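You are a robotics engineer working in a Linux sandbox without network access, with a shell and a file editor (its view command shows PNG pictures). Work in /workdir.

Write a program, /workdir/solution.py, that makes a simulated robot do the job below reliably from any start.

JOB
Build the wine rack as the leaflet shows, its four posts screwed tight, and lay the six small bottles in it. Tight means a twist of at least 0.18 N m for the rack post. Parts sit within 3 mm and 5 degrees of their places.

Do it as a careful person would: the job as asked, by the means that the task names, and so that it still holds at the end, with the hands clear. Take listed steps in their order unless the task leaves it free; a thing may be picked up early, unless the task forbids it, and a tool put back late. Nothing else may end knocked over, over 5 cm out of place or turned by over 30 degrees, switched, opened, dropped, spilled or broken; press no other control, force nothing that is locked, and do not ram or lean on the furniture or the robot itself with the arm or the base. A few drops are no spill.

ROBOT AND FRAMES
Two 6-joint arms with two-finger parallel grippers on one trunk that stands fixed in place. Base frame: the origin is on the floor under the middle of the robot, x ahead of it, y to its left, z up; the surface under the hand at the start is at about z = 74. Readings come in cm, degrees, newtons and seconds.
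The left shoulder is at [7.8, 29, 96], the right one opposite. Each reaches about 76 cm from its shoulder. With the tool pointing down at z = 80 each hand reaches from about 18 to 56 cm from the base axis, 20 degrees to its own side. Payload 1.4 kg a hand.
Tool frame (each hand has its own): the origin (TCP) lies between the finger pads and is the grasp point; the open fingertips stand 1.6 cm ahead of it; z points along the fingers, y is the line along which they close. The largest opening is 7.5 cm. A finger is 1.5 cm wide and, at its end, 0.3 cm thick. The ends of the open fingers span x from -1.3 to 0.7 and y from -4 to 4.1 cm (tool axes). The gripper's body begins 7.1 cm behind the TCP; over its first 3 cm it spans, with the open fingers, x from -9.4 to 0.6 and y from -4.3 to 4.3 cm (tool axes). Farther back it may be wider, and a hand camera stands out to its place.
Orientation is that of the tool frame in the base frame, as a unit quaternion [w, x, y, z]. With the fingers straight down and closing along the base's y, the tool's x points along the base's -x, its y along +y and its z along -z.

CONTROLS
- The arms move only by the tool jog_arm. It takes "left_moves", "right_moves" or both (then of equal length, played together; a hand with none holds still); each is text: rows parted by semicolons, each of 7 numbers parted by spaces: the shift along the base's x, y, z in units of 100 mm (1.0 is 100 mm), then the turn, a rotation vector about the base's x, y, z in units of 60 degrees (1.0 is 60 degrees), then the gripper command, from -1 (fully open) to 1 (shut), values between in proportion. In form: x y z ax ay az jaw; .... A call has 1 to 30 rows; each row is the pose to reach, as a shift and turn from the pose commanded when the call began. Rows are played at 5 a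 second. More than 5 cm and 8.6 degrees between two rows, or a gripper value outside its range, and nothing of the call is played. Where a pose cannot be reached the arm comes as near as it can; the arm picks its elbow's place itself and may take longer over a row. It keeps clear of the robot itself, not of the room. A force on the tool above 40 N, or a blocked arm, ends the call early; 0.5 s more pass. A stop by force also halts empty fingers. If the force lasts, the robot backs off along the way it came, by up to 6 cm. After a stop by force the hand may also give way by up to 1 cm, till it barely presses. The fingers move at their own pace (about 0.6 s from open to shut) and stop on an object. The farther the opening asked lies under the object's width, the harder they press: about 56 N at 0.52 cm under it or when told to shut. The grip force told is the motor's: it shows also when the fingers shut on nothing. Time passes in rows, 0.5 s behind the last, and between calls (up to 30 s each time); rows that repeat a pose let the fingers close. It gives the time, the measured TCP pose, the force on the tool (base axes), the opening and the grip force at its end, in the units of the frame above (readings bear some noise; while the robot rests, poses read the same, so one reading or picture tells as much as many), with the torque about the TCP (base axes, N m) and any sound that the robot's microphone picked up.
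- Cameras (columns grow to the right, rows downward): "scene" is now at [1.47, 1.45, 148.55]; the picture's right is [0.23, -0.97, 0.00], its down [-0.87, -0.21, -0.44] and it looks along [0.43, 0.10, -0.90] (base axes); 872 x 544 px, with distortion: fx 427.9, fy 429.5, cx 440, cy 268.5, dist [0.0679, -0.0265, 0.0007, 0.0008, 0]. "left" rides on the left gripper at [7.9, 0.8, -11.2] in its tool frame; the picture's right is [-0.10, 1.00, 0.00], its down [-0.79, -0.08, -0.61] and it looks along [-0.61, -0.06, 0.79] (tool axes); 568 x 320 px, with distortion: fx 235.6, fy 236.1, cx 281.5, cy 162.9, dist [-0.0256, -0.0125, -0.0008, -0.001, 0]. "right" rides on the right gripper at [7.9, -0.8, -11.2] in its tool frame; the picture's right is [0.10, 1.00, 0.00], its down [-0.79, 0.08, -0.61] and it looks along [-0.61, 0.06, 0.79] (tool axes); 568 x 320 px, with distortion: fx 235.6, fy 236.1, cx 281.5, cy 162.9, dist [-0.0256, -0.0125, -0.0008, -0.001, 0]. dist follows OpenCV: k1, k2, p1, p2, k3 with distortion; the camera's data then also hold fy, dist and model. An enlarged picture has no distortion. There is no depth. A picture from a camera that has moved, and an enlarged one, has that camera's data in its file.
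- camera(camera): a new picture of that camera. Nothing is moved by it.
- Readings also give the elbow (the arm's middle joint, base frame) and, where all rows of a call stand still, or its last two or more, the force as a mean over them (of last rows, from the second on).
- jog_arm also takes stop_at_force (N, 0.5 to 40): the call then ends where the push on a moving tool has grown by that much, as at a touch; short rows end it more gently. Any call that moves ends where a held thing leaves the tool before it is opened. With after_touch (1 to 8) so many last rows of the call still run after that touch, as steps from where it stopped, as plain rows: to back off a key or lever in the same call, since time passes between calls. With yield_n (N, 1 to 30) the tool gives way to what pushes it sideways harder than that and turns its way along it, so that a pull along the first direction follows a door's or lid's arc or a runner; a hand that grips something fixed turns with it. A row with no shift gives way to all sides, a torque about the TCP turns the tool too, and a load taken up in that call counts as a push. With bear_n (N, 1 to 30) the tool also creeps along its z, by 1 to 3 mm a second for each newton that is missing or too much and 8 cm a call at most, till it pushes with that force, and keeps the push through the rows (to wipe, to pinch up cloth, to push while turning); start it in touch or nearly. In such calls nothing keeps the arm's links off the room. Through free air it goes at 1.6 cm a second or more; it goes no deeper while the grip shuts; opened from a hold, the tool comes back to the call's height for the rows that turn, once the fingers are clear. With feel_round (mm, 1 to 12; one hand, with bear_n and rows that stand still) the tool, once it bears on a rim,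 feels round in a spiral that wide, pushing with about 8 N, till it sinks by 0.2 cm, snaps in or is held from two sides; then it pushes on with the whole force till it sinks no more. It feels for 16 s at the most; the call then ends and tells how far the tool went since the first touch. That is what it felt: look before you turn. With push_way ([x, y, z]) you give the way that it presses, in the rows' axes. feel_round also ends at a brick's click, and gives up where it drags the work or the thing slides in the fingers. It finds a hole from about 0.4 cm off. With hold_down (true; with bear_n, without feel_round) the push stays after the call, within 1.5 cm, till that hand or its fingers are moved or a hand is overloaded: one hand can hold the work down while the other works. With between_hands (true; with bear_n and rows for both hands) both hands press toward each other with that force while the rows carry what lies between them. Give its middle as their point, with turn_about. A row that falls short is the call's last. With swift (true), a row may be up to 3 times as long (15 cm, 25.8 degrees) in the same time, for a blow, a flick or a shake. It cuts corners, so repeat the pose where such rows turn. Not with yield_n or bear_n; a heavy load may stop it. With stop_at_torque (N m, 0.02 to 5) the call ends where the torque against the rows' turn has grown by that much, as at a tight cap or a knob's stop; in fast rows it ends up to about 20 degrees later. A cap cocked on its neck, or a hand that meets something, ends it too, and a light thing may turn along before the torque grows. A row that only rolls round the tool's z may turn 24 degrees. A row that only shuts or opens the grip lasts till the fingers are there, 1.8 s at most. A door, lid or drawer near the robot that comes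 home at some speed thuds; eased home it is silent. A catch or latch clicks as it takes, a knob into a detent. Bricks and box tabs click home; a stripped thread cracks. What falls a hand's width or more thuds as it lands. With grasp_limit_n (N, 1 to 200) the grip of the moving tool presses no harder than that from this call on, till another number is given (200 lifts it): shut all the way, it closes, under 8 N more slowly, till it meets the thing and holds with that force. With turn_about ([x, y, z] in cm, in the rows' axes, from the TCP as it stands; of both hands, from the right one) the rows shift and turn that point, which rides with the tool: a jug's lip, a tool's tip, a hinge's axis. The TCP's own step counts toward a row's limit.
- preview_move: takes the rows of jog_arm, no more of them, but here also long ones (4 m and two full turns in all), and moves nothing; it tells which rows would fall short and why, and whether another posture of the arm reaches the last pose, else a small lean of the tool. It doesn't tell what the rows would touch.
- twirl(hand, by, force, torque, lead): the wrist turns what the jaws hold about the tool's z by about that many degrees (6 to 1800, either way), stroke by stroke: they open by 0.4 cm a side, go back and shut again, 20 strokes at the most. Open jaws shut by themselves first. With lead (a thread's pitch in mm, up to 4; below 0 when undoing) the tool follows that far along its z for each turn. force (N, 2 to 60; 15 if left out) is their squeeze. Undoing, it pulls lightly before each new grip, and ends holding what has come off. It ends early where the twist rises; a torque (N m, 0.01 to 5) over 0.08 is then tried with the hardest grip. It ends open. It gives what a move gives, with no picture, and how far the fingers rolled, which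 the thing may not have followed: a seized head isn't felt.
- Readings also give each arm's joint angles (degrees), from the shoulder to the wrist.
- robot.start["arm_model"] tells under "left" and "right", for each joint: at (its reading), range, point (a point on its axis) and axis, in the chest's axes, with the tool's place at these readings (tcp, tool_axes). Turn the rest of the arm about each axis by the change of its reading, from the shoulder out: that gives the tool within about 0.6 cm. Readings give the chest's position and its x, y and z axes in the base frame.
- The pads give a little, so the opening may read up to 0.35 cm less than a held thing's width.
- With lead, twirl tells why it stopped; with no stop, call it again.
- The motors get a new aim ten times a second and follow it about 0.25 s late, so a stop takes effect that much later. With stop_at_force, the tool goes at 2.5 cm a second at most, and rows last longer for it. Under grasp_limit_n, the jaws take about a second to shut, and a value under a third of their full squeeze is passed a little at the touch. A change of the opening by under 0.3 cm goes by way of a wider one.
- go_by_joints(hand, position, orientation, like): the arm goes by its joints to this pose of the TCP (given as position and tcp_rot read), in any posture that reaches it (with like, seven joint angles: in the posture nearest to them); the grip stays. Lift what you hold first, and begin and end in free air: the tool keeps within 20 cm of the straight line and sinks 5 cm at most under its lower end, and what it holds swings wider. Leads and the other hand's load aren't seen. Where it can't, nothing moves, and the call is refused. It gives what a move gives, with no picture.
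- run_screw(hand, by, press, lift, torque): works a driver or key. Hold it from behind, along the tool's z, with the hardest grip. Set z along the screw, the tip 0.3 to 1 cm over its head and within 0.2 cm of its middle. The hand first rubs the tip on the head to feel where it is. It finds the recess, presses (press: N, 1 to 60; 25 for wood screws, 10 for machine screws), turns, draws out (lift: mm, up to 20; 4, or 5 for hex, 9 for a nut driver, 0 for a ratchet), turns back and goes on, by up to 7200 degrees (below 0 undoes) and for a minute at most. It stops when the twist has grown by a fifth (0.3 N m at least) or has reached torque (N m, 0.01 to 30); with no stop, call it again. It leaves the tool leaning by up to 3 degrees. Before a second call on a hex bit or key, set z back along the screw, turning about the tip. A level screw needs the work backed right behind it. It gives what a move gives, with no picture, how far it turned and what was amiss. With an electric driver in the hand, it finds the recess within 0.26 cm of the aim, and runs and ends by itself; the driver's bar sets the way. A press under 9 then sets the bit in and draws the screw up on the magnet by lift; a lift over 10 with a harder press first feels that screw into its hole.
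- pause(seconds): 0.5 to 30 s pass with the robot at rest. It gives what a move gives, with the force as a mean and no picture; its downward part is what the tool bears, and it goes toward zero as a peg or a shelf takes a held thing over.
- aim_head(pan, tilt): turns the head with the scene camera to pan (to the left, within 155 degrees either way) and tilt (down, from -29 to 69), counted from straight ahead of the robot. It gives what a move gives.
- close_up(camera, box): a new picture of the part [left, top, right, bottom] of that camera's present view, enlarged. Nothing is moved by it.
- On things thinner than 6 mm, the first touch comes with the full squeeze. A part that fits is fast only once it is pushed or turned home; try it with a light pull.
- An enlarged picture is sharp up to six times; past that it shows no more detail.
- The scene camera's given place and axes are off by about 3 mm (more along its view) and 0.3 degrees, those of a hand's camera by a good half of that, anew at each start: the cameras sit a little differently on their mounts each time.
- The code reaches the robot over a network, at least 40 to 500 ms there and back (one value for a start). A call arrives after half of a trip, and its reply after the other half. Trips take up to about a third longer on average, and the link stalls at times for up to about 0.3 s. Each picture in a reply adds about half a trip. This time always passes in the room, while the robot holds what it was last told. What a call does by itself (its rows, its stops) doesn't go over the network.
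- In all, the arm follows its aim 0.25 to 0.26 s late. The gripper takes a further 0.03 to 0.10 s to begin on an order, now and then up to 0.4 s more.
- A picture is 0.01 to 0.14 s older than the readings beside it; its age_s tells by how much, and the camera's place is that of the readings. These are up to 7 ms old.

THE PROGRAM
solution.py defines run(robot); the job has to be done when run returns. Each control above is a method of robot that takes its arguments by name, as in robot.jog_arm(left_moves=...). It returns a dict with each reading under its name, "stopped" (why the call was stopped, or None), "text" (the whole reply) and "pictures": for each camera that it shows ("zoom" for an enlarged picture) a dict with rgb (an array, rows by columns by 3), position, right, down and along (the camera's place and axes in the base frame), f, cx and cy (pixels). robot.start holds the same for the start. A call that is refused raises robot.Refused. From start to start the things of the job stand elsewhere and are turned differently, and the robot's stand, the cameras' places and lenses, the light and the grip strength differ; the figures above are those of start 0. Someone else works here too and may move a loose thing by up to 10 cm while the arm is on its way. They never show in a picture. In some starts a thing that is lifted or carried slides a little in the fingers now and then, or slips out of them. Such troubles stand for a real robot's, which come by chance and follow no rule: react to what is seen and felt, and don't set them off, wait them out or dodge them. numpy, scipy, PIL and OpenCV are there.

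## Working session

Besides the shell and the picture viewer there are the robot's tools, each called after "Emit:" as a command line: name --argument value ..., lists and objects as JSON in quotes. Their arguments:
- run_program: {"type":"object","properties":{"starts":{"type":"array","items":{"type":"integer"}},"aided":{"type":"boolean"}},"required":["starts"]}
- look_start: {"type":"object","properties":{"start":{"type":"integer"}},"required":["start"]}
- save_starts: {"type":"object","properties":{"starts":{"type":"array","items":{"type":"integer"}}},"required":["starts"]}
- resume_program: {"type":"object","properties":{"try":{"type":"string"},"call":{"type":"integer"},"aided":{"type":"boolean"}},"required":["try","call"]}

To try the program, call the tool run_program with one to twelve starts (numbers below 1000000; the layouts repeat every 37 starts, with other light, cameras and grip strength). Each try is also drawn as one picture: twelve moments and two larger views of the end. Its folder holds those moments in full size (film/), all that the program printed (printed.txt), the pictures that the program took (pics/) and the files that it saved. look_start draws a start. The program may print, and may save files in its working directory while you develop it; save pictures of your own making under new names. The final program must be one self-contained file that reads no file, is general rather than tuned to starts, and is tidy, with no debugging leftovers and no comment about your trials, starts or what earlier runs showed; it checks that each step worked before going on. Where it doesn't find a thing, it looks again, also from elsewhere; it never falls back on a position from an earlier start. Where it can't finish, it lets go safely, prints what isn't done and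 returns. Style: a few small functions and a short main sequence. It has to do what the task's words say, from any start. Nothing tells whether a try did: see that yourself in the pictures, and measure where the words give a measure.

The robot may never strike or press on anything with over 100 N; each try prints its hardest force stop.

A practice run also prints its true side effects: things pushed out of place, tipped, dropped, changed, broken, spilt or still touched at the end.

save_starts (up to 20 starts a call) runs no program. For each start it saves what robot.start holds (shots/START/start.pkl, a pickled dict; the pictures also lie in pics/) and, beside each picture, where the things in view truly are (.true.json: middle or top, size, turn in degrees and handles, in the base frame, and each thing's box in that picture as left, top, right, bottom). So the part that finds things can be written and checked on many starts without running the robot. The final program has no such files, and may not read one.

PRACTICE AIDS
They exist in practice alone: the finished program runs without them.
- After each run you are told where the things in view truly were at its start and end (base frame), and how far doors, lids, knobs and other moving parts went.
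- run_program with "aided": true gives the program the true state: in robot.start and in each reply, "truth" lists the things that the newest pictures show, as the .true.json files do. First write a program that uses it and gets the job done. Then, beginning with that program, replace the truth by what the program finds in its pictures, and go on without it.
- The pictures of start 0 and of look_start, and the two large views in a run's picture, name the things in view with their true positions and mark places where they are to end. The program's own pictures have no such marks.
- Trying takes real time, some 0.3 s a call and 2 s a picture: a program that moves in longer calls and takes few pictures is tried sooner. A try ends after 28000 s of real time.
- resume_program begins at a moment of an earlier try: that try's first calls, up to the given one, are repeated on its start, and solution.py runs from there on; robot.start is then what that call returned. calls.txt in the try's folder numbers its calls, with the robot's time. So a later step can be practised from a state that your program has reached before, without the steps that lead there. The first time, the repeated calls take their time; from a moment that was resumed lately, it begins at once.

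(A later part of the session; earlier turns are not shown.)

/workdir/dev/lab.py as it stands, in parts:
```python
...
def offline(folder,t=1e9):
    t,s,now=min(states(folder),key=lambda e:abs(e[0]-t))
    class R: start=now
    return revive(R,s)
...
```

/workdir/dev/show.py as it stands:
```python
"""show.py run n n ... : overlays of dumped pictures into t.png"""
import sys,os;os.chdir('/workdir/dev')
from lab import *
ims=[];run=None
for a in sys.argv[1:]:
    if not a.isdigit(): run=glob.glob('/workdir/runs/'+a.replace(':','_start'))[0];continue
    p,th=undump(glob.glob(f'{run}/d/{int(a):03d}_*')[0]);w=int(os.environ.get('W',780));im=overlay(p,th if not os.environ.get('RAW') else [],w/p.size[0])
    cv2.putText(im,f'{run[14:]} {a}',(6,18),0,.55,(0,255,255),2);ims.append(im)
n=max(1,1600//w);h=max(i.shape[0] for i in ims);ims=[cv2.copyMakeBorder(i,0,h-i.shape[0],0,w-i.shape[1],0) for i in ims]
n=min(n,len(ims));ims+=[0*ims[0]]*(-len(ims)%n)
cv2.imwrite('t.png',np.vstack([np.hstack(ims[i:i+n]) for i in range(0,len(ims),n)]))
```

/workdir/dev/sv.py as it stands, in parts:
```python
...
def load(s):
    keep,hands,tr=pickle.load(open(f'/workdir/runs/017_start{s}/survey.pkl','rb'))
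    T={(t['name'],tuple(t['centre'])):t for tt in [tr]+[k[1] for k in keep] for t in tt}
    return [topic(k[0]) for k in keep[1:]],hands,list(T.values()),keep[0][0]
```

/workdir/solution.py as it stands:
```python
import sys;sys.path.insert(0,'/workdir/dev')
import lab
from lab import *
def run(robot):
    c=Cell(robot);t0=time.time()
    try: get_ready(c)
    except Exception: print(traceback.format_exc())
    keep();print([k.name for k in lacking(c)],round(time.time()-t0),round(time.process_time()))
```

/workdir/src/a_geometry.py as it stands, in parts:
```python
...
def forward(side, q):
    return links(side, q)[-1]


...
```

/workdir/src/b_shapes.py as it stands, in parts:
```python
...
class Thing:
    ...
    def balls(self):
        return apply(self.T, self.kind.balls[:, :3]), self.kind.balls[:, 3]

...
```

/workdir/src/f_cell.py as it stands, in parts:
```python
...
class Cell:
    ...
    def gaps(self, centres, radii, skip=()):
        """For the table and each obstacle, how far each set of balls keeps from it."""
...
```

View /workdir/dev/t.png

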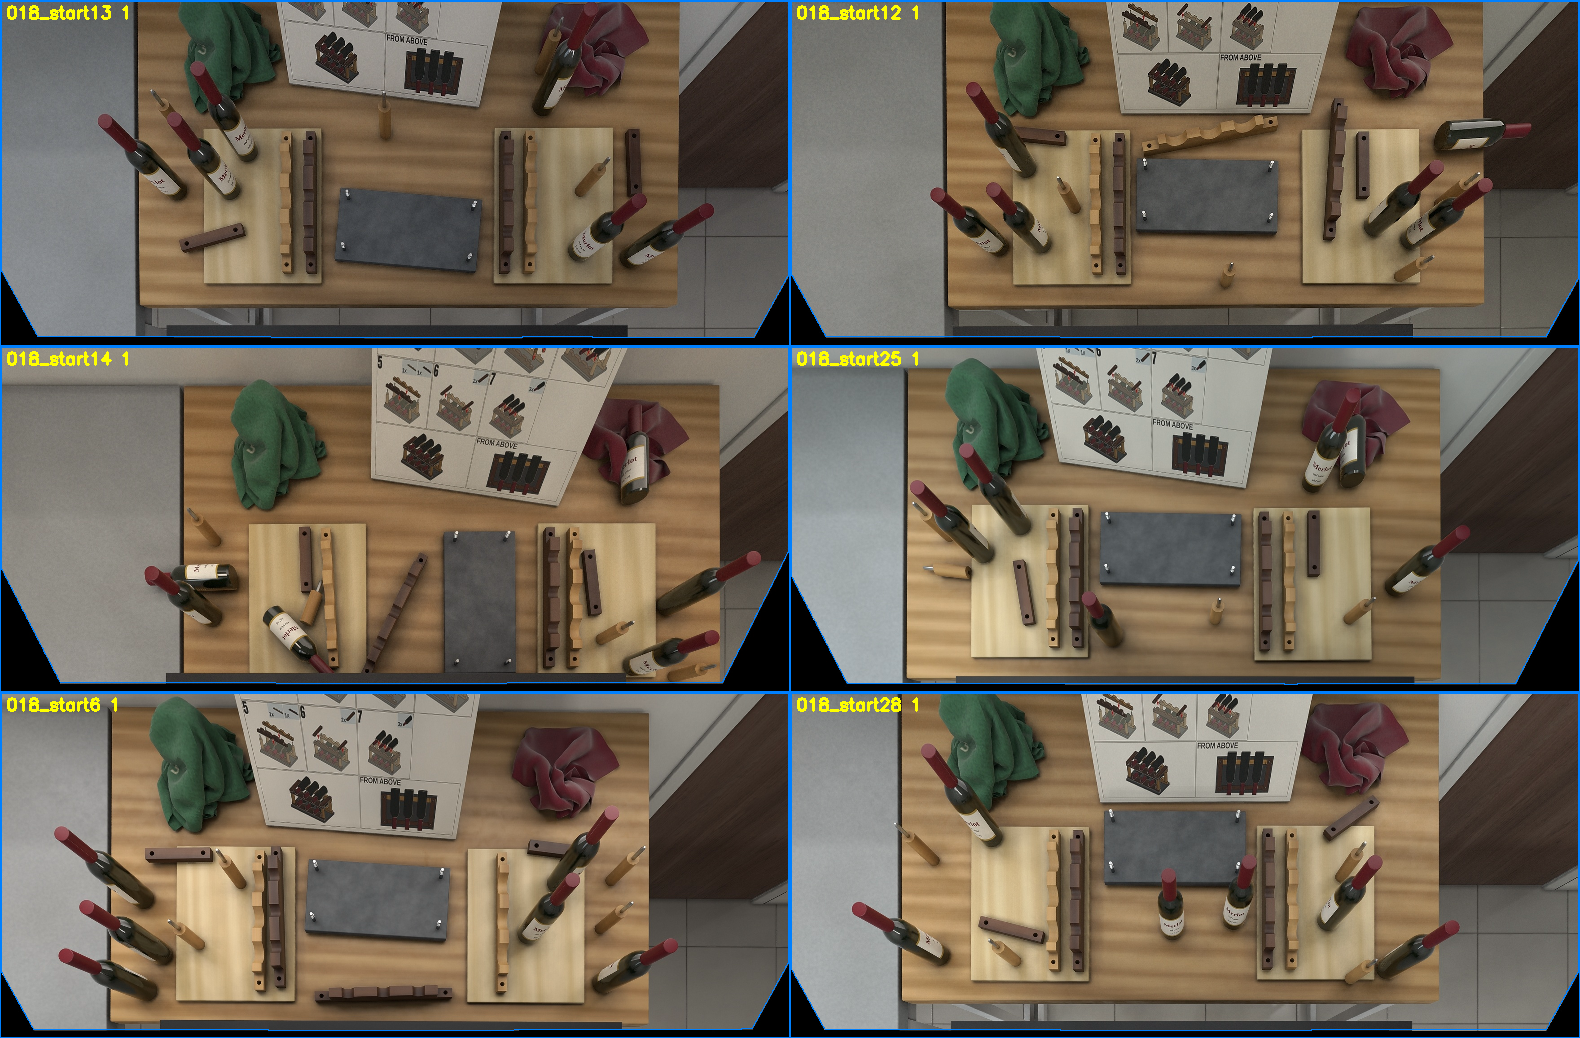

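```bash
cd /workdir; ls runs | head -30 | tr '\n' ' '; cat runs/015_*/solution.py | cut -c1-260; head -c 3500 runs/015_*/printed.txt; echo ......; cat runs/016_*/solution.py | cut -c1-260; head -c 3000 runs/016_*/printed.txt
```

```text
002_start1 004_start1 005_start1 006_start5 007_start5 008_start5 009_start5 009_start6 010_start6 011_start5 012_start5 013_start5 014_start5 015_start5 016_start5 017_start0 017_start13 017_start14 017_start2 017_start25 017_start26 017_start28 017_start3 017_start31 017_start4 017_start7 017_start9 018_start0 018_start1 018_start12 import sys;sys.path.insert(0,'/workdir/dev')
from lab import *
def run(robot):
    c=restore(robot,'013_start5');arm=c.arms[0];post=arm.held;now=lambda k:c.link.now['left_'+k]
    def truth():
        r=c.link('camera',camera='left');print('   truth',[(t['centre'],t['yaw'],t['tilt']) for t in r['truth'] if ('post' in t['name'] and norm(np.array(t['centre'][:2])-[43,1])<8) or 'base' in t['name']])
    arm.play([arm.reading]);arm.set_jaw(6);arm.held=None
    P=shift(*apply(c.things[0].T,np.array([-13.5,5.5,SLAB+TAB+.3])));post.T=P
    sync(arm)
    R=c.arms[1]
    for z,tilt in ((82,0),(90,0),(82,20)):
        out=[]
        for r in list(range(12,30,3))+list(range(42,60,2)):
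            T=shift(6+r,-30,z)@turn('y',180-tilt);m=between(forward(-1,R.aim),T)/TWIST_UNITS/[10,10,10,60,60,60]
            q,mg=inverse(-1,T);way=np.linspace(R.aim,q,25)[1:]
            if mg<0: continue
            t=robot.preview_move(right_moves=R.rows(way))['text'];print(z,tilt,r,q,round(mg,1),t[:260].replace('\n',' | '))
    tool=lambda a:P@turn('z',a)@shift(z=5)@turn('y',180-15)
    A=np.arange(-360,360,4.);q,m=inverse(1,tool(A));k=np.argmin(np.abs(q[:,5])+np.abs(A)/100);A=A[k-24:k+25][::-1];print(q[k-24:k+25:6],m[k-24:k+25:6])
    arm.glide(shift(z=3)@arm.T);c.travel(arm,arm.joints(tool(A[-1])))
    for s in range(9):
        arm.follow(arm.joints(tool(A[::-1])));settle(arm,tool(A[0]),3)
        arm.set_jaw(0,grasp_limit_n=15);arm.play([arm.aim]*3)
        for part in np.array_split(A[1:],2):
            arm.follow(arm.joints(tool(part)));print(s,part[-1],c.link.now['t'],tw(tool(part[-1]),arm.T),arm.width,now('finger_force'),now('contact_force'),now('torque'))
        truth();tight=now('torque')[2]>.3
        arm.play([arm.reading]);arm.set_jaw(6)
        if tight: break
restored 209.3 209.8
82 0 12 [  0.   -11.41 154.1   37.31  90.    -0.  ] 20.9 right hand would fall short: row 17, 18, 19, 20, 21, 22, 23, 24 (row 17: the arm would meet the robot's body; short by 1.9 cm and 5.0 degrees; no clear posture reaches the last pose from here; it does with the tool turned by [-21.0, 21.0, 0.0] degrees about th
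82 0 15 [  0.    -4.01 148.04  35.97  90.    -0.  ] 27.0 right hand would fall short: row 21, 22, 23, 24 (row 21: the arm would meet the robot's body; short by 1.4 cm and 4.0 degrees; no clear posture reaches the last pose from here; it does with the tool turned by [-11.0, 11.0, 0.0] degrees about the base axes)
82 0 18 [  0.     2.58 141.57  35.85  90.    -0.  ] 33.4 every row is in reach
82 0 21 [  0.     8.62 134.72  36.66  90.    -0.  ] 40.3 every row is in reach
82 0 24 [  0.    14.34 127.48  38.19  90.    -0.  ] 47.5 every row is in reach
82 0 27 [  0.    19.87 119.81  40.32  90.    -0.  ] 47.7 every row is in reach
82 0 42 [ 0.   49.81 70.07 60.11 90.   -0.  ] 27.9 every row is in reach
82 0 44 [ 0.   55.22 60.05 64.74 90.   -0.  ] 23.3 every row is in reach
82 0 46 [ 0.   61.91 47.31 70.78 90.   -0.  ] 17.2 every row is in reach
82 0 48 [ 0.   73.39 24.72 81.89 90.   -0.  ] 1.9 every row is in reach
90 0 12 [  0.   -22.25 140.72  61.53  90.    -0.  ] 26.5 right hand would fall short: row 20, 21, 22, 23, 24 (row 20: the arm would meet the robot's body; short by 0.8 cm and 3.0 degrees; no clear posture reaches the last pose from here; it does with the tool turned by [0.0, 15.0, 0.0] degrees about the base axes)
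90 0 15 [  0.   -14.66 135.74  58.92  90.    -0.  ] 29.1 right hand would fall short: row 24 (row 24: the arm would meet the robot's body; short by 0.8 cm and 3.0 degrees; no clear posture reaches the last pose from here; it does with the tool turned by [-15.0, 0.0, 0.0] degrees about the base axes)
90 0 18 [  0.    -7.56 130.15  57.41  90.    -0.  ] 30.6 every row is in reach
90 0 21 [  0.    -0.86 123.99  56.87  90.    -0.  ] 31.1 every row is in reach
90 0 24 [  0.     5.57 117.27  57.16  90.    -0.  ] 30.8 every row is in reach
90 0 27 [  0.    11.84 109.96  58.21  90.    -0.  ] 29.8 every row is in reach
90 0 42 [ 0.   46.58 57.44 75.98 90.   -0.  ] 12.0 every row is in reach
90 0 44 [ 0.   53.76 44.49 81.75 90.   -0.  ] 6.2 every row is in reach
82 20 12 [  0.   -40.96 167.71  33.25  90.    -0.  ] 7.3 right hand would fall short: row 13, 14, 15, 16, 17, 18, 19, 20, 21, 22, 23, 24 (row 13: the arm would meet the robot's body; short by 2.2 cm and 6.0 degrees; no clear posture reaches the last pose from here; it does with the tool turned by [20.0, 21.0, 7.0] d
82 20 15 [  0.   -28.62 163.64  24.98  90.    -0.  ] 11.4 right hand would fall short: row 15, 16, 17, 18, 19, 20, 21, 22, 23, 24 (row 15: the arm would meet the robot's body; short by 1.6 cm and 4.0 degrees; no clear posture reaches the last pose from here; it does with the tool turned by [0.0, 30.0, 0.0] degrees ab
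82 20 18 [  0.   -18.57 158.65  19.92  90.    -0.  ] 16.3 right hand would fall short: row 23, 24 (row 23: the arm would meet the robot's body; short by 1.8 cm and 4.0 degrees; another posture of the arm reaches the last pose)
82 20 21 [  0.   -10.18 153.01  17.17  90.    -0.  ] 22.0 every row is in reach
82 20 24 [  0.    -2.93 146.89  16.04  90.    -0.  ] 28.1 every row is in reach
82 20 27 [  0.     3.55 140.36  16.09  90.    -0.  ] 34.6 every row is in reach
82 20 42 [  0.    31.82 101.24  26.93  90.    -0.  ] 61.1 ......
import sys;sys.path.insert(0,'/workdir/dev')
from lab import *
def run(robot):
    c=restore(robot,'015_start5');arm=c.arms[0];now=lambda k:c.link.now['left_'+k]
    R=c.arms[1];data=[]
    while len(data)<350:
        T=shift(RNG.uniform(16,34),RNG.uniform(-60,10),RNG.uniform(76,98))@twist(np.r_[0,0,0,RNG.normal(size=2)*.5,0],np.zeros(3))@turn('z',RNG.uniform(0,360))@turn('y',180)
        q,m=inverse(-1,T)
        if m<4: continue
        g=c.gaps(*R.balls(q[None]))[c.fixed[0]][0]
        if not -4<g<6: continue
        mid=np.array([q[0],0,100,60,90,q[5]]);way=np.vstack([np.linspace(R.aim,mid,12)[1:],np.linspace(mid,q,10)[1:]])
        try: t=robot.preview_move(right_moves=R.rows(way))['text']
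        except robot.Refused as e: print(e);t='refused'
        data.append((q,g,t))
    pickle.dump(data,open('prev.pkl','wb'))
    arm.set_jaw(0,grasp_limit_n=200);arm.play([arm.aim]*3);T=arm.T;P=shift(*T[:3,3]);q0=arm.q
    for a in range(2,40,2):
        arm.play([arm.aim+[0,0,0,0,0,-2]]*2);print(a,arm.q-q0,arm.aim-arm.reading,arm.width,now('torque'),now('contact_force'))
    r=c.link('camera',camera='left');print([(t['centre'],t['yaw']) for t in r['truth'] if 'post' in t['name'] or 'base' in t['name']])
restored 374.5 374.5
2 [ 0.1  0.1 -0.1  0.1  0.  -0.1] [ 0.   0.1 -0.1  0.   0.  -1.7] 2.45 [0.08, 0.1, 0.13] [-3.1, 2.5, -0.6]
4 [ 0.1  0.  -0.1  0.2  0.  -0.5] [ 0.   0.2 -0.1 -0.1  0.  -3.3] 2.45 [0.25, 0.26, 0.38] [-1.7, 0.8, 0.2]
6 [ 0.1  0.   0.   0.3  0.1 -1.9] [ 0.   0.2 -0.2 -0.2 -0.1 -3.9] 2.45 [0.33, 0.48, 0.46] [1.4, 0.2, 0.7]
8 [ 0.   0.1 -0.1  0.7  0.1 -3.9] [ 0.1  0.1 -0.1 -0.6 -0.1 -3.9] 2.45 [0.35, 0.49, 0.52] [-2.4, 1.1, -0.7]
10 [ 0.1  0.1 -0.1  0.9  0.1 -5.2] [ 0.   0.1 -0.1 -0.8 -0.1 -4.6] 2.45 [0.32, 0.47, 0.58] [-2.5, 1.2, 0.0]
12 [ 0.   0.1 -0.1  1.2  0.2 -6.8] [ 0.1  0.1 -0.1 -1.1 -0.2 -5. ] 2.45 [0.38, 0.55, 0.58] [-0.7, 0.1, 0.6]
14 [ 0.   0.1 -0.1  1.5  0.2 -8.6] [ 0.1  0.1 -0.1 -1.4 -0.2 -5.2] 2.45 [0.41, 0.49, 0.66] [0.6, -0.8, 0.1]
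16 [ -0.1   0.1  -0.2   1.9   0.2 -10.4] [ 0.2  0.1  0.  -1.8 -0.2 -5.4] 2.45 [0.42, 0.52, 0.7] [-3.2, 1.4, -0.7]
18 [ -0.1   0.1  -0.1   2.2   0.2 -12.5] [ 0.2  0.1 -0.1 -2.1 -0.2 -5.3] 2.48 [0.37, 0.46, 0.65] [-1.3, 0.1, 1.7]
20 [ -0.1   0.1  -0.1   2.6   0.2 -14.6] [ 0.2  0.1 -0.1 -2.5 -0.2 -5.2] 2.48 [0.31, 0.48, 0.63] [-1.2, -1.1, 1.4]
22 [ -0.1   0.1  -0.2   3.1   0.2 -17.1] [ 0.2  0.1  0.  -3.  -0.2 -4.7] 2.45 [0.41, 0.49, 0.55] [-4.2, 2.1, 0.3]
24 [ -0.1   0.1  -0.1   3.5   0.3 -19. ] [ 0.2  0.1 -0.1 -3.4 -0.3 -4.8] 2.45 [0.45, 0.55, 0.51] [-2.6, 1.7, 0.0]
26 [ -0.1   0.1  -0.1   3.6   0.4 -19.6] [ 0.2  0.1 -0.1 -3.5 -0.4 -6.2] 2.45 [0.46, 0.62, 0.43] [-0.8, 1.4, 1.4]
28 [ -0.1   0.    0.    3.5   0.4 -19.8] [ 0.2  0.2 -0.2 -3.4 -0.4 -8. ] 2.45 [0.48, 0.63, 0.42] [-1.1, 2.7, 0.8]
30 [  0.    0.    0.1   3.5   0.5 -19.9] [ 0.1  0.2 -0.3 -3.4 -0.5 -9.9] 2.45 [0.32, 0.64, 0.38] [3.4, 0.2, 3.4]
32 [  0.2   0.    0.1   3.5   1.  -20. ] [ -0.1   0.2  -0.3  -3.4  -1.  -11.8] 2.45 [0.21, 0.57, 0.46] [3.7, 2.2, 2.4]
34 [  0.6  -0.1   0.2   3.5   1.8 -20.6] [ -0.5   0.3  -0.4  -3.4  -1.8 -13.2] 2.42 [0.24, 0.5, 0.3] [7.5, -2.4, 3.8]
36 [  0.9  -0.1   0.3   3.5   2.5 -20.6] [ -0.8   0.3  -0.5  -3.4  -2.5 -15.2] 2.42 [0.14, 0.47, 0.32] [6.0, 0.1, 3.2]
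38 [  1.1  -0.4   0.9   3.    3.  -20.7] [ -1.    0.6  -1.1  -2.9  -3.  -17.1] 2.42 [0.26, 0.57, 0.34] [7.5, -1.3, 3.0]
[([37.5, -12.5, 76.1], -90.0), ([36.6, 38.0, 79.0], -100.0), ([43.0, 1.0, 82.2], 124.0), ([57.4, -39.6, 79.0], -112.0)]
```

```bash
cd /workdir; grep -h " find 1 " runs/018_*/log.txt | grep -o "'[a-z ]*([^)]*) [0-9.]*'" | sed "s/(.*)//;s/'//g" | awk '{m=$NF; $NF=""; a[$0]=a[$0]" "m} END{for(k in a){n=split(a[k],v," "); asort(v); s=""; for(i=1;i<=n&&i<=16;i++) s=s" "v[i]; print k, n, s}}' 2>&1 | head; grep -h " find " runs/018_*/log.txt | grep -v " find 1 " | grep -v "s \[\]" | cut -c1-200
```

```text
bottle  72  0.56 0.56 0.56 0.65 0.67 0.69 0.73 0.74 0.75 0.75 0.75 0.75 0.75 0.76 0.77 0.78
board  24  0.58 0.60 0.60 0.64 0.64 0.65 0.66 0.66 0.67 0.68 0.68 0.68 0.69 0.70 0.70 0.73
neck rail  24  0.80 0.85 0.85 0.93 0.94 0.94 0.94 0.94 0.95 0.95 0.95 0.95 0.95 0.96 0.96 0.96
bottle rail  24  0.80 0.84 0.86 0.89 0.94 0.94 0.95 0.95 0.95 0.96 0.96 0.96 0.96 0.96 0.97 0.97
leaflet  12  0.50 0.54 0.55 0.57 0.61 0.64 0.67 0.67 0.68 0.68 0.70 0.73
cross tie  24  0.62 0.64 0.76 0.83 0.91 0.92 0.94 0.95 0.95 0.95 0.96 0.97 0.97 0.97 0.98 0.98
post  46  0.50 0.59 0.70 0.74 0.75 0.77 0.79 0.80 0.80 0.81 0.82 0.83 0.83 0.84 0.88 0.89
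base  12  0.78 0.84 0.85 0.92 0.92 0.93 0.94 0.94 0.95 0.95 0.95 0.96
   33.8  find 3 0.9s ['post(59,-55,75.3) 0.59'] lacking []
   40.4  find 7 0.5s ['post(51,-36,76.1) 0.61'] lacking []
```

```bash
cd /workdir; tail -n 32 runs/015_*/printed.txt | cut -c1-200; cat > dev/t7.py <<'E'
from lab import *
data=pickle.load(open(glob.glob('/workdir/runs/016_*/prev.pkl')[0],'rb'))
c=offline('018_start3');arm=c.arms[1];arm.errors[:]=0
rows=[]
for q,g,t in data:
    G=c.gaps(*arm.balls(q[None],7.5));g=min(G.get(f,[9])[0] for f in c.fixed)
    rows.append((g,'every row' in t,q,t[:110]))
rows.sort(key=lambda r:r[0])
import collections
h=collections.defaultdict(lambda:[0,0])
for g,ok,q,t in rows: h[np.floor(g*2)/2][ok]+=1
print(dict(h))
for g,ok,q,t in rows:
    if g>1 and not ok: print(round(g,1),q,forward(-1,q)[:3,3],t)
E
cd dev; python t7.py | cut -c1-250 | head -30
```

```text
 [ 38.13  49.05  69.24  56.5  104.09  69.48]
 [ 38.13  51.23  65.19  64.68 104.96  94.28]] [19.72 30.23 37.42 42.32 44.2  42.84 38.39 31.5  23.32]
   settle 0 [ 0.18 -0.16  0.39 -0.47 -1.04  0.15] dq [ 0.12 -0.84  0.63 -0.82  0.27  0.28] lead [ 0.38  1.94 -1.73  1.72  0.63  0.62]
   settle 1 [ 0.09 -0.21  0.36 -0.58 -0.69 -0.23] dq [ 0.12 -0.74  0.53 -0.72 -0.03 -0.12] lead [ 0.27  1.84 -1.63  1.62 -0.87 -0.78]
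   settle 2 [ 0.06 -0.18  0.35 -0.52 -0.61 -0.23] dq [ 0.12 -0.74  0.53 -0.62 -0.03 -0.12] lead [ 0.15  1.84 -1.63  1.52 -0.84 -0.67]
0 -40.0 242.9 [ 0.05 -0.11  0.3  -0.77 -0.2   0.12] 2.48 14.9 [3.5, -4.1, 1.5] [0.08, 0.03, 0.11]
0 -136.0 248.5 [-0.05  0.16  0.25 -0.18 -0.08  0.87] 2.52 15.5 [-9.2, 5.2, 0.2] [0.1, 0.21, 0.1]
   truth [([37.5, -12.5, 76.1], -90.0, 0), ([43.0, 1.0, 82.5], 136.0, 0)]
   settle 0 [ 0.14 -0.17  0.32 -0.41 -0.79 -0.33] dq [ 0.12 -0.64  0.43 -0.72  0.17 -0.22] lead [ 0.38  1.74 -1.53  1.62  0.73  1.12]
   settle 1 [ 0.17 -0.27  0.37 -0.63 -0.75  0.06] dq [ 0.12 -0.54  0.13 -0.52 -0.03  0.18] lead [ 0.27  1.64 -1.23  1.42 -0.87  0.72]
   settle 2 [ 0.07 -0.19  0.29 -0.41 -0.47 -0.13] dq [ 0.12 -0.44  0.13 -0.32 -0.03 -0.02] lead [ 0.15  1.54 -1.36  1.22 -0.84 -0.88]
1 -40.0 274.1 [-0.02  0.01  0.27 -0.17  0.35  0.36] 2.48 13.6 [4.8, -4.5, 0.9] [0.15, 0.0, 0.1]
1 -136.0 279.7 [-0.    0.16  0.22 -0.1  -0.11  0.58] 2.45 13.7 [-8.3, 6.6, 0.1] [0.12, 0.12, 0.09]
   truth [([37.5, -12.5, 76.1], -90.0, 0), ([43.0, 1.0, 82.4], -58.0, 0)]
   settle 0 [ 0.12 -0.16  0.35 -0.47 -0.87 -0.33] dq [ 0.12 -0.84  0.73 -0.92  0.17 -0.22] lead [ 0.38  1.94 -1.83  1.82  0.73  1.12]
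   settle 1 [ 0.01 -0.22  0.39 -0.71 -0.53 -0.03] dq [ 0.12 -0.84  0.63 -0.62 -0.23  0.08] lead [ 0.27  1.94 -1.73  1.52 -0.67  0.82]
   settle 2 [ 0.12 -0.22  0.4  -0.63 -0.75  0.06] dq [ 0.12 -0.74  0.43 -0.62 -0.03  0.18] lead [ 0.15  1.84 -1.53  1.52  0.93  0.63]
2 -40.0 305.3 [ 0.05 -0.08  0.37 -0.74 -0.22  0.34] 2.48 14.3 [7.4, -6.8, 3.7] [0.15, 0.09, 0.08]
2 -136.0 310.8 [-0.02  0.14  0.27 -0.1   0.04  0.68] 2.48 14.4 [-8.1, 5.5, 0.0] [0.04, 0.12, 0.08]
   truth [([37.5, -12.5, 76.1], -90.0, 0), ([43.0, 1.0, 82.4], 113.0, 0)]
   settle 0 [ 0.24 -0.21  0.31 -0.21 -0.7  -0.33] dq [ 0.12 -0.14 -0.47 -0.12  0.27 -0.22] lead [ 0.38  1.24 -0.63  1.02  0.63  1.12]
   settle 1 [ 0.06 -0.14  0.14 -0.16 -0.32 -0.04] dq [ 0.12 -0.14 -0.07 -0.12  0.07  0.08] lead [ 0.27  1.38  1.17  1.14 -0.97  0.82]
   settle 2 [-0.08  0.03 -0.03  0.    0.05  0.06] dq [ 0.02 -0.14  0.33 -0.12 -0.03  0.08] lead [ 0.25  1.52  0.84  1.27 -0.94  0.73]
3 -40.0 336.6 [-0.12 -0.23 -0.32 -0.29  0.19  0.06] 2.48 14.8 [5.9, -3.6, 0.0] [0.08, 0.09, 0.06]
3 -136.0 342.2 [-0.06  0.17 -0.37  0.09  0.28  0.68] 2.48 14.8 [-8.1, 4.9, -1.9] [0.09, 0.1, 0.11]
   truth [([37.5, -12.5, 76.1], -90.0, 0), ([43.0, 1.0, 82.3], -79.0, 0)]
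   settle 0 [ 0.15 -0.18  0.15 -0.49 -0.89 -0.23] dq [ 0.12 -0.64  0.83 -1.22  0.17 -0.12] lead [ 0.38  1.74 -1.93  2.12  0.73  1.02]
   settle 1 [ 0.04 -0.24  0.2  -0.68 -0.49  0.16] dq [ 0.12 -0.54  0.53 -0.72 -0.23  0.28] lead [ 0.27  1.64 -1.63  1.62 -0.67  0.73]
   settle 2 [ 0.17 -0.23  0.43 -0.38 -0.59 -0.23] dq [ 0.12 -0.34 -0.37 -0.02  0.07 -0.12] lead [ 0.15  1.44 -0.73  0.92  0.83 -0.78]
4 -40.0 368.1 [ 0.05 -0.    0.34 -0.53  0.12  0.63] 2.45 15.3 [6.2, -5.2, 1.9] [0.12, 0.12, 0.07]
4 -136.0 373.7 [-0.35 -0.24  0.28 -0.12  0.91  1.26] 2.48 17.9 [-9.9, 6.4, 0.0] [0.01, -0.12, 0.32]
   truth [([37.5, -12.5, 76.1], -90.0, 0), ([43.0, 1.0, 82.2], 134.0, 0)]
{np.float64(-10.0): [1, 0], np.float64(-8.0): [1, 0], np.float64(-6.0): [1, 0], np.float64(-5.5): [2, 0], np.float64(-4.5): [3, 0], np.float64(-4.0): [3, 1], np.float64(-3.5): [8, 1], np.float64(-3.0): [5, 1], np.float64(-2.5): [9, 2], np.float64(-2.
1.1 [ 63.49  17.76 117.26  82.24 113.07 -87.26] [ 23.82 -17.94  91.48] right hand would fall short: row 8, 9, 10, 11, 12, 13, 14, 15, 16, 17, 18, 19, 20 (row 8: joint 4 at its end (
1.3 [ 37.86  43.05 148.43 -17.37 161.66 -46.39] [ 31.3  -31.6   80.22] right hand would fall short: row 10 (row 10: joint 4 at its end (1 is at the shoulder); short by 5.5 cm and 22
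1.4 [ 64.39   5.73 129.33  77.71 120.07 -87.3 ] [ 23.61 -21.35  92.8 ] right hand would fall short: row 8, 9, 10, 11, 12, 13, 14, 15, 16, 17, 18, 19, 20 (row 8: joint 4 at its end (
1.6 [ 13.7   22.29 138.51  37.93  71.03 -82.06] [ 22.48 -24.66  76.21] right hand would fall short: row 9, 10, 11, 12, 13, 14, 15, 16, 17, 18, 19, 20 (row 9: joint 4 at its end (1 i
1.6 [ 66.05  30.09  81.89  81.35  79.36 -79.72] [20.8   0.39 91.54] right hand would fall short: row 8, 9, 10, 11, 12, 13, 14, 15, 16, 17, 18, 19, 20 (row 8: joint 4 at its end (
1.7 [ 30.93 -25.23 136.36  65.65  98.25   7.86] [ 17.86 -24.98  92.5 ] right hand would fall short: row 20 (row 20: the arm would meet the robot's body; short by 0.8 cm and 1.0 degr
1.8 [ 57.    52.07  68.61  83.49 113.03  67.99] [27.64 -1.72 83.39] right hand would fall short: row 13, 14, 15, 16, 17, 18, 19, 20 (row 13: the arm would meet the other arm; sho
1.8 [ 34.31  61.96  94.14  62.75  30.81 -25.51] [20.48 -4.   77.27] right hand would fall short: row 11, 14, 15, 16, 17, 18, 19, 20 (row 11: joint 4 at its end (1 is at the shoul
1.9 [ 65.39   1.02 128.28  80.87 111.86 -78.56] [ 21.02 -21.7   93.61] right hand would fall short: row 8, 9, 10, 11, 12, 13, 14, 15, 16, 17, 18, 19, 20 (row 8: joint 4 at its end (
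2.0 [  65.55   36.03   88.79   45.07  108.91 -107.54] [33.63  8.18 87.08] right hand would fall short: row 7, 8, 9, 10, 11, 12, 13, 14, 15, 16, 17, 18, 19, 20 (row 7: joint 4 at its en
2.1 [ 42.95   9.14 121.95  61.8   99.16 -15.34] [ 22.64 -19.7   88.4 ] right hand would fall short: row 11 (row 11: joint 4 at its end (1 is at the shoulder); short by 6.1 cm and 24
2.1 [ 55.09  28.35  93.17  82.    78.87 -14.48] [18.62 -8.19 91.3 ] right hand would fall short: row 10 (row 10: joint 4 at its end (1 is at the shoulder); short by 6.4 cm and 24
2.1 [ 65.    37.22  92.68  33.1   99.3  -74.67] [31.78  9.02 83.45] right hand would fall short: row 8, 9, 10, 11, 12, 13, 14, 15, 16, 17, 18, 19, 20 (row 8: joint 4 at its end (
2.1 [ 18.47  31.81 123.03  50.19  68.28 -32.8 ] [ 22.18 -20.44  78.87] right hand would fall short: row 12 (row 12: joint 4 at its end (1 is at the shoulder); short by 2.1 cm and 23
2.1 [-28.92  -8.45 161.12   4.11  77.04 -93.67] [ 27.32 -42.4   80.62] right hand would fall short: row 11, 12, 13, 14, 15, 16, 17, 18, 19, 20 (row 11: joint 4 at its end (1 is at t
2.2 [ 64.71  21.08  97.53  38.61  83.17 -64.58] [26.39  8.56 90.96] right hand would fall short: row 8, 13, 14, 15, 16, 17, 18, 19, 20 (row 8: joint 4 at its end (1 is at the sho
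2.3 [ 64.44  21.35  81.74  62.64  86.75 -24.7 ] [23.59  4.71 96.54] right hand would fall short: row 10, 13, 14, 15, 16, 17, 18, 19, 20 (row 10: joint 4 at its end (1 is at the s
2.3 [ 56.36  13.16 129.89   2.63  76.77 -51.59] [27.24  2.74 84.06] right hand would fall short: row 9 (row 9: joint 4 at its end (1 is at the shoulder); short by 6.0 cm and 226.
2.4 [ -43.98   -9.65  135.41   50.94   99.31 -106.83] [ 18.2  -51.29  89.56] right hand would fall short: row 11, 12, 13, 14, 15, 16, 17, 18, 19, 20 (row 11: joint 4, 6 at its end (1 is a
2.4 [ 62.7   61.58  58.14  71.05  83.54 -12.66] [23.89  6.64 78.82] right hand would fall short: row 10, 12, 13, 14, 15, 16, 17, 18, 19, 20 (row 10: joint 4 at its end (1 is at t
2.4 [ 47.16  29.51 114.53  35.75  70.53 -10.05] [22.86 -4.73 79.32] right hand would fall short: row 11, 20 (row 11: joint 4 at its end (1 is at the shoulder); short by 6.3 cm an
2.4 [ 62.13  18.65 129.37  11.41 116.78 -90.31] [32.76 -3.82 84.44] right hand would fall short: row 8, 9, 10, 11, 12, 13, 14, 15, 16, 17, 18, 19, 20 (row 8: joint 4 at its end (
2.6 [ 64.09 -10.46 123.84  33.54  77.01 -37.42] [19.12 -0.4  95.56] right hand would fall short: row 9 (row 9: joint 4 at its end (1 is at the shoulder); short by 6.3 cm and 234.
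2.7 [ 62.65  32.63  73.02  81.55 108.88  53.07] [24.26  0.84 93.65] right hand would fall short: row 13, 14, 15, 16, 17, 18, 19, 20 (row 13: the arm would meet the other arm; sho
2.8 [ 57.39  23.74 103.8   55.78 104.81  47.09] [23.83 -4.23 85.91] right hand would fall short: row 14, 15, 16, 17, 18, 19, 20 (row 14: the arm would meet the other arm; short b
2.8 [  0.02  26.92 116.14  73.94  77.58 -63.3 ] [ 23.15 -30.26  85.2 ] right hand would fall short: row 11, 12, 13, 14, 15, 16, 17, 18, 19, 20 (row 11: joint 4 at its end (1 is at t
2.8 [ 41.93  43.15 121.49 -26.49  66.82  66.3 ] [32.69  7.75 76.32] right hand would fall short: row 14, 15, 16, 17, 18, 19, 20 (row 14: the arm would meet the other arm; short b
2.8 [ 47.23  -9.33 127.2   75.24  86.95 -98.53] [ 20.3  -19.63  92.15] right hand would fall short: row 8, 9, 10, 11, 12, 13, 14, 15, 16, 17, 18, 19, 20 (row 8: joint 4 at its end (
2.9 [43.09 60.07 80.39 81.9  81.15 74.14] [22.28 -5.54 77.78] right hand would fall short: row 14, 15, 16, 17, 18, 19, 20 (row 14: the arm would meet the other arm; short b
```

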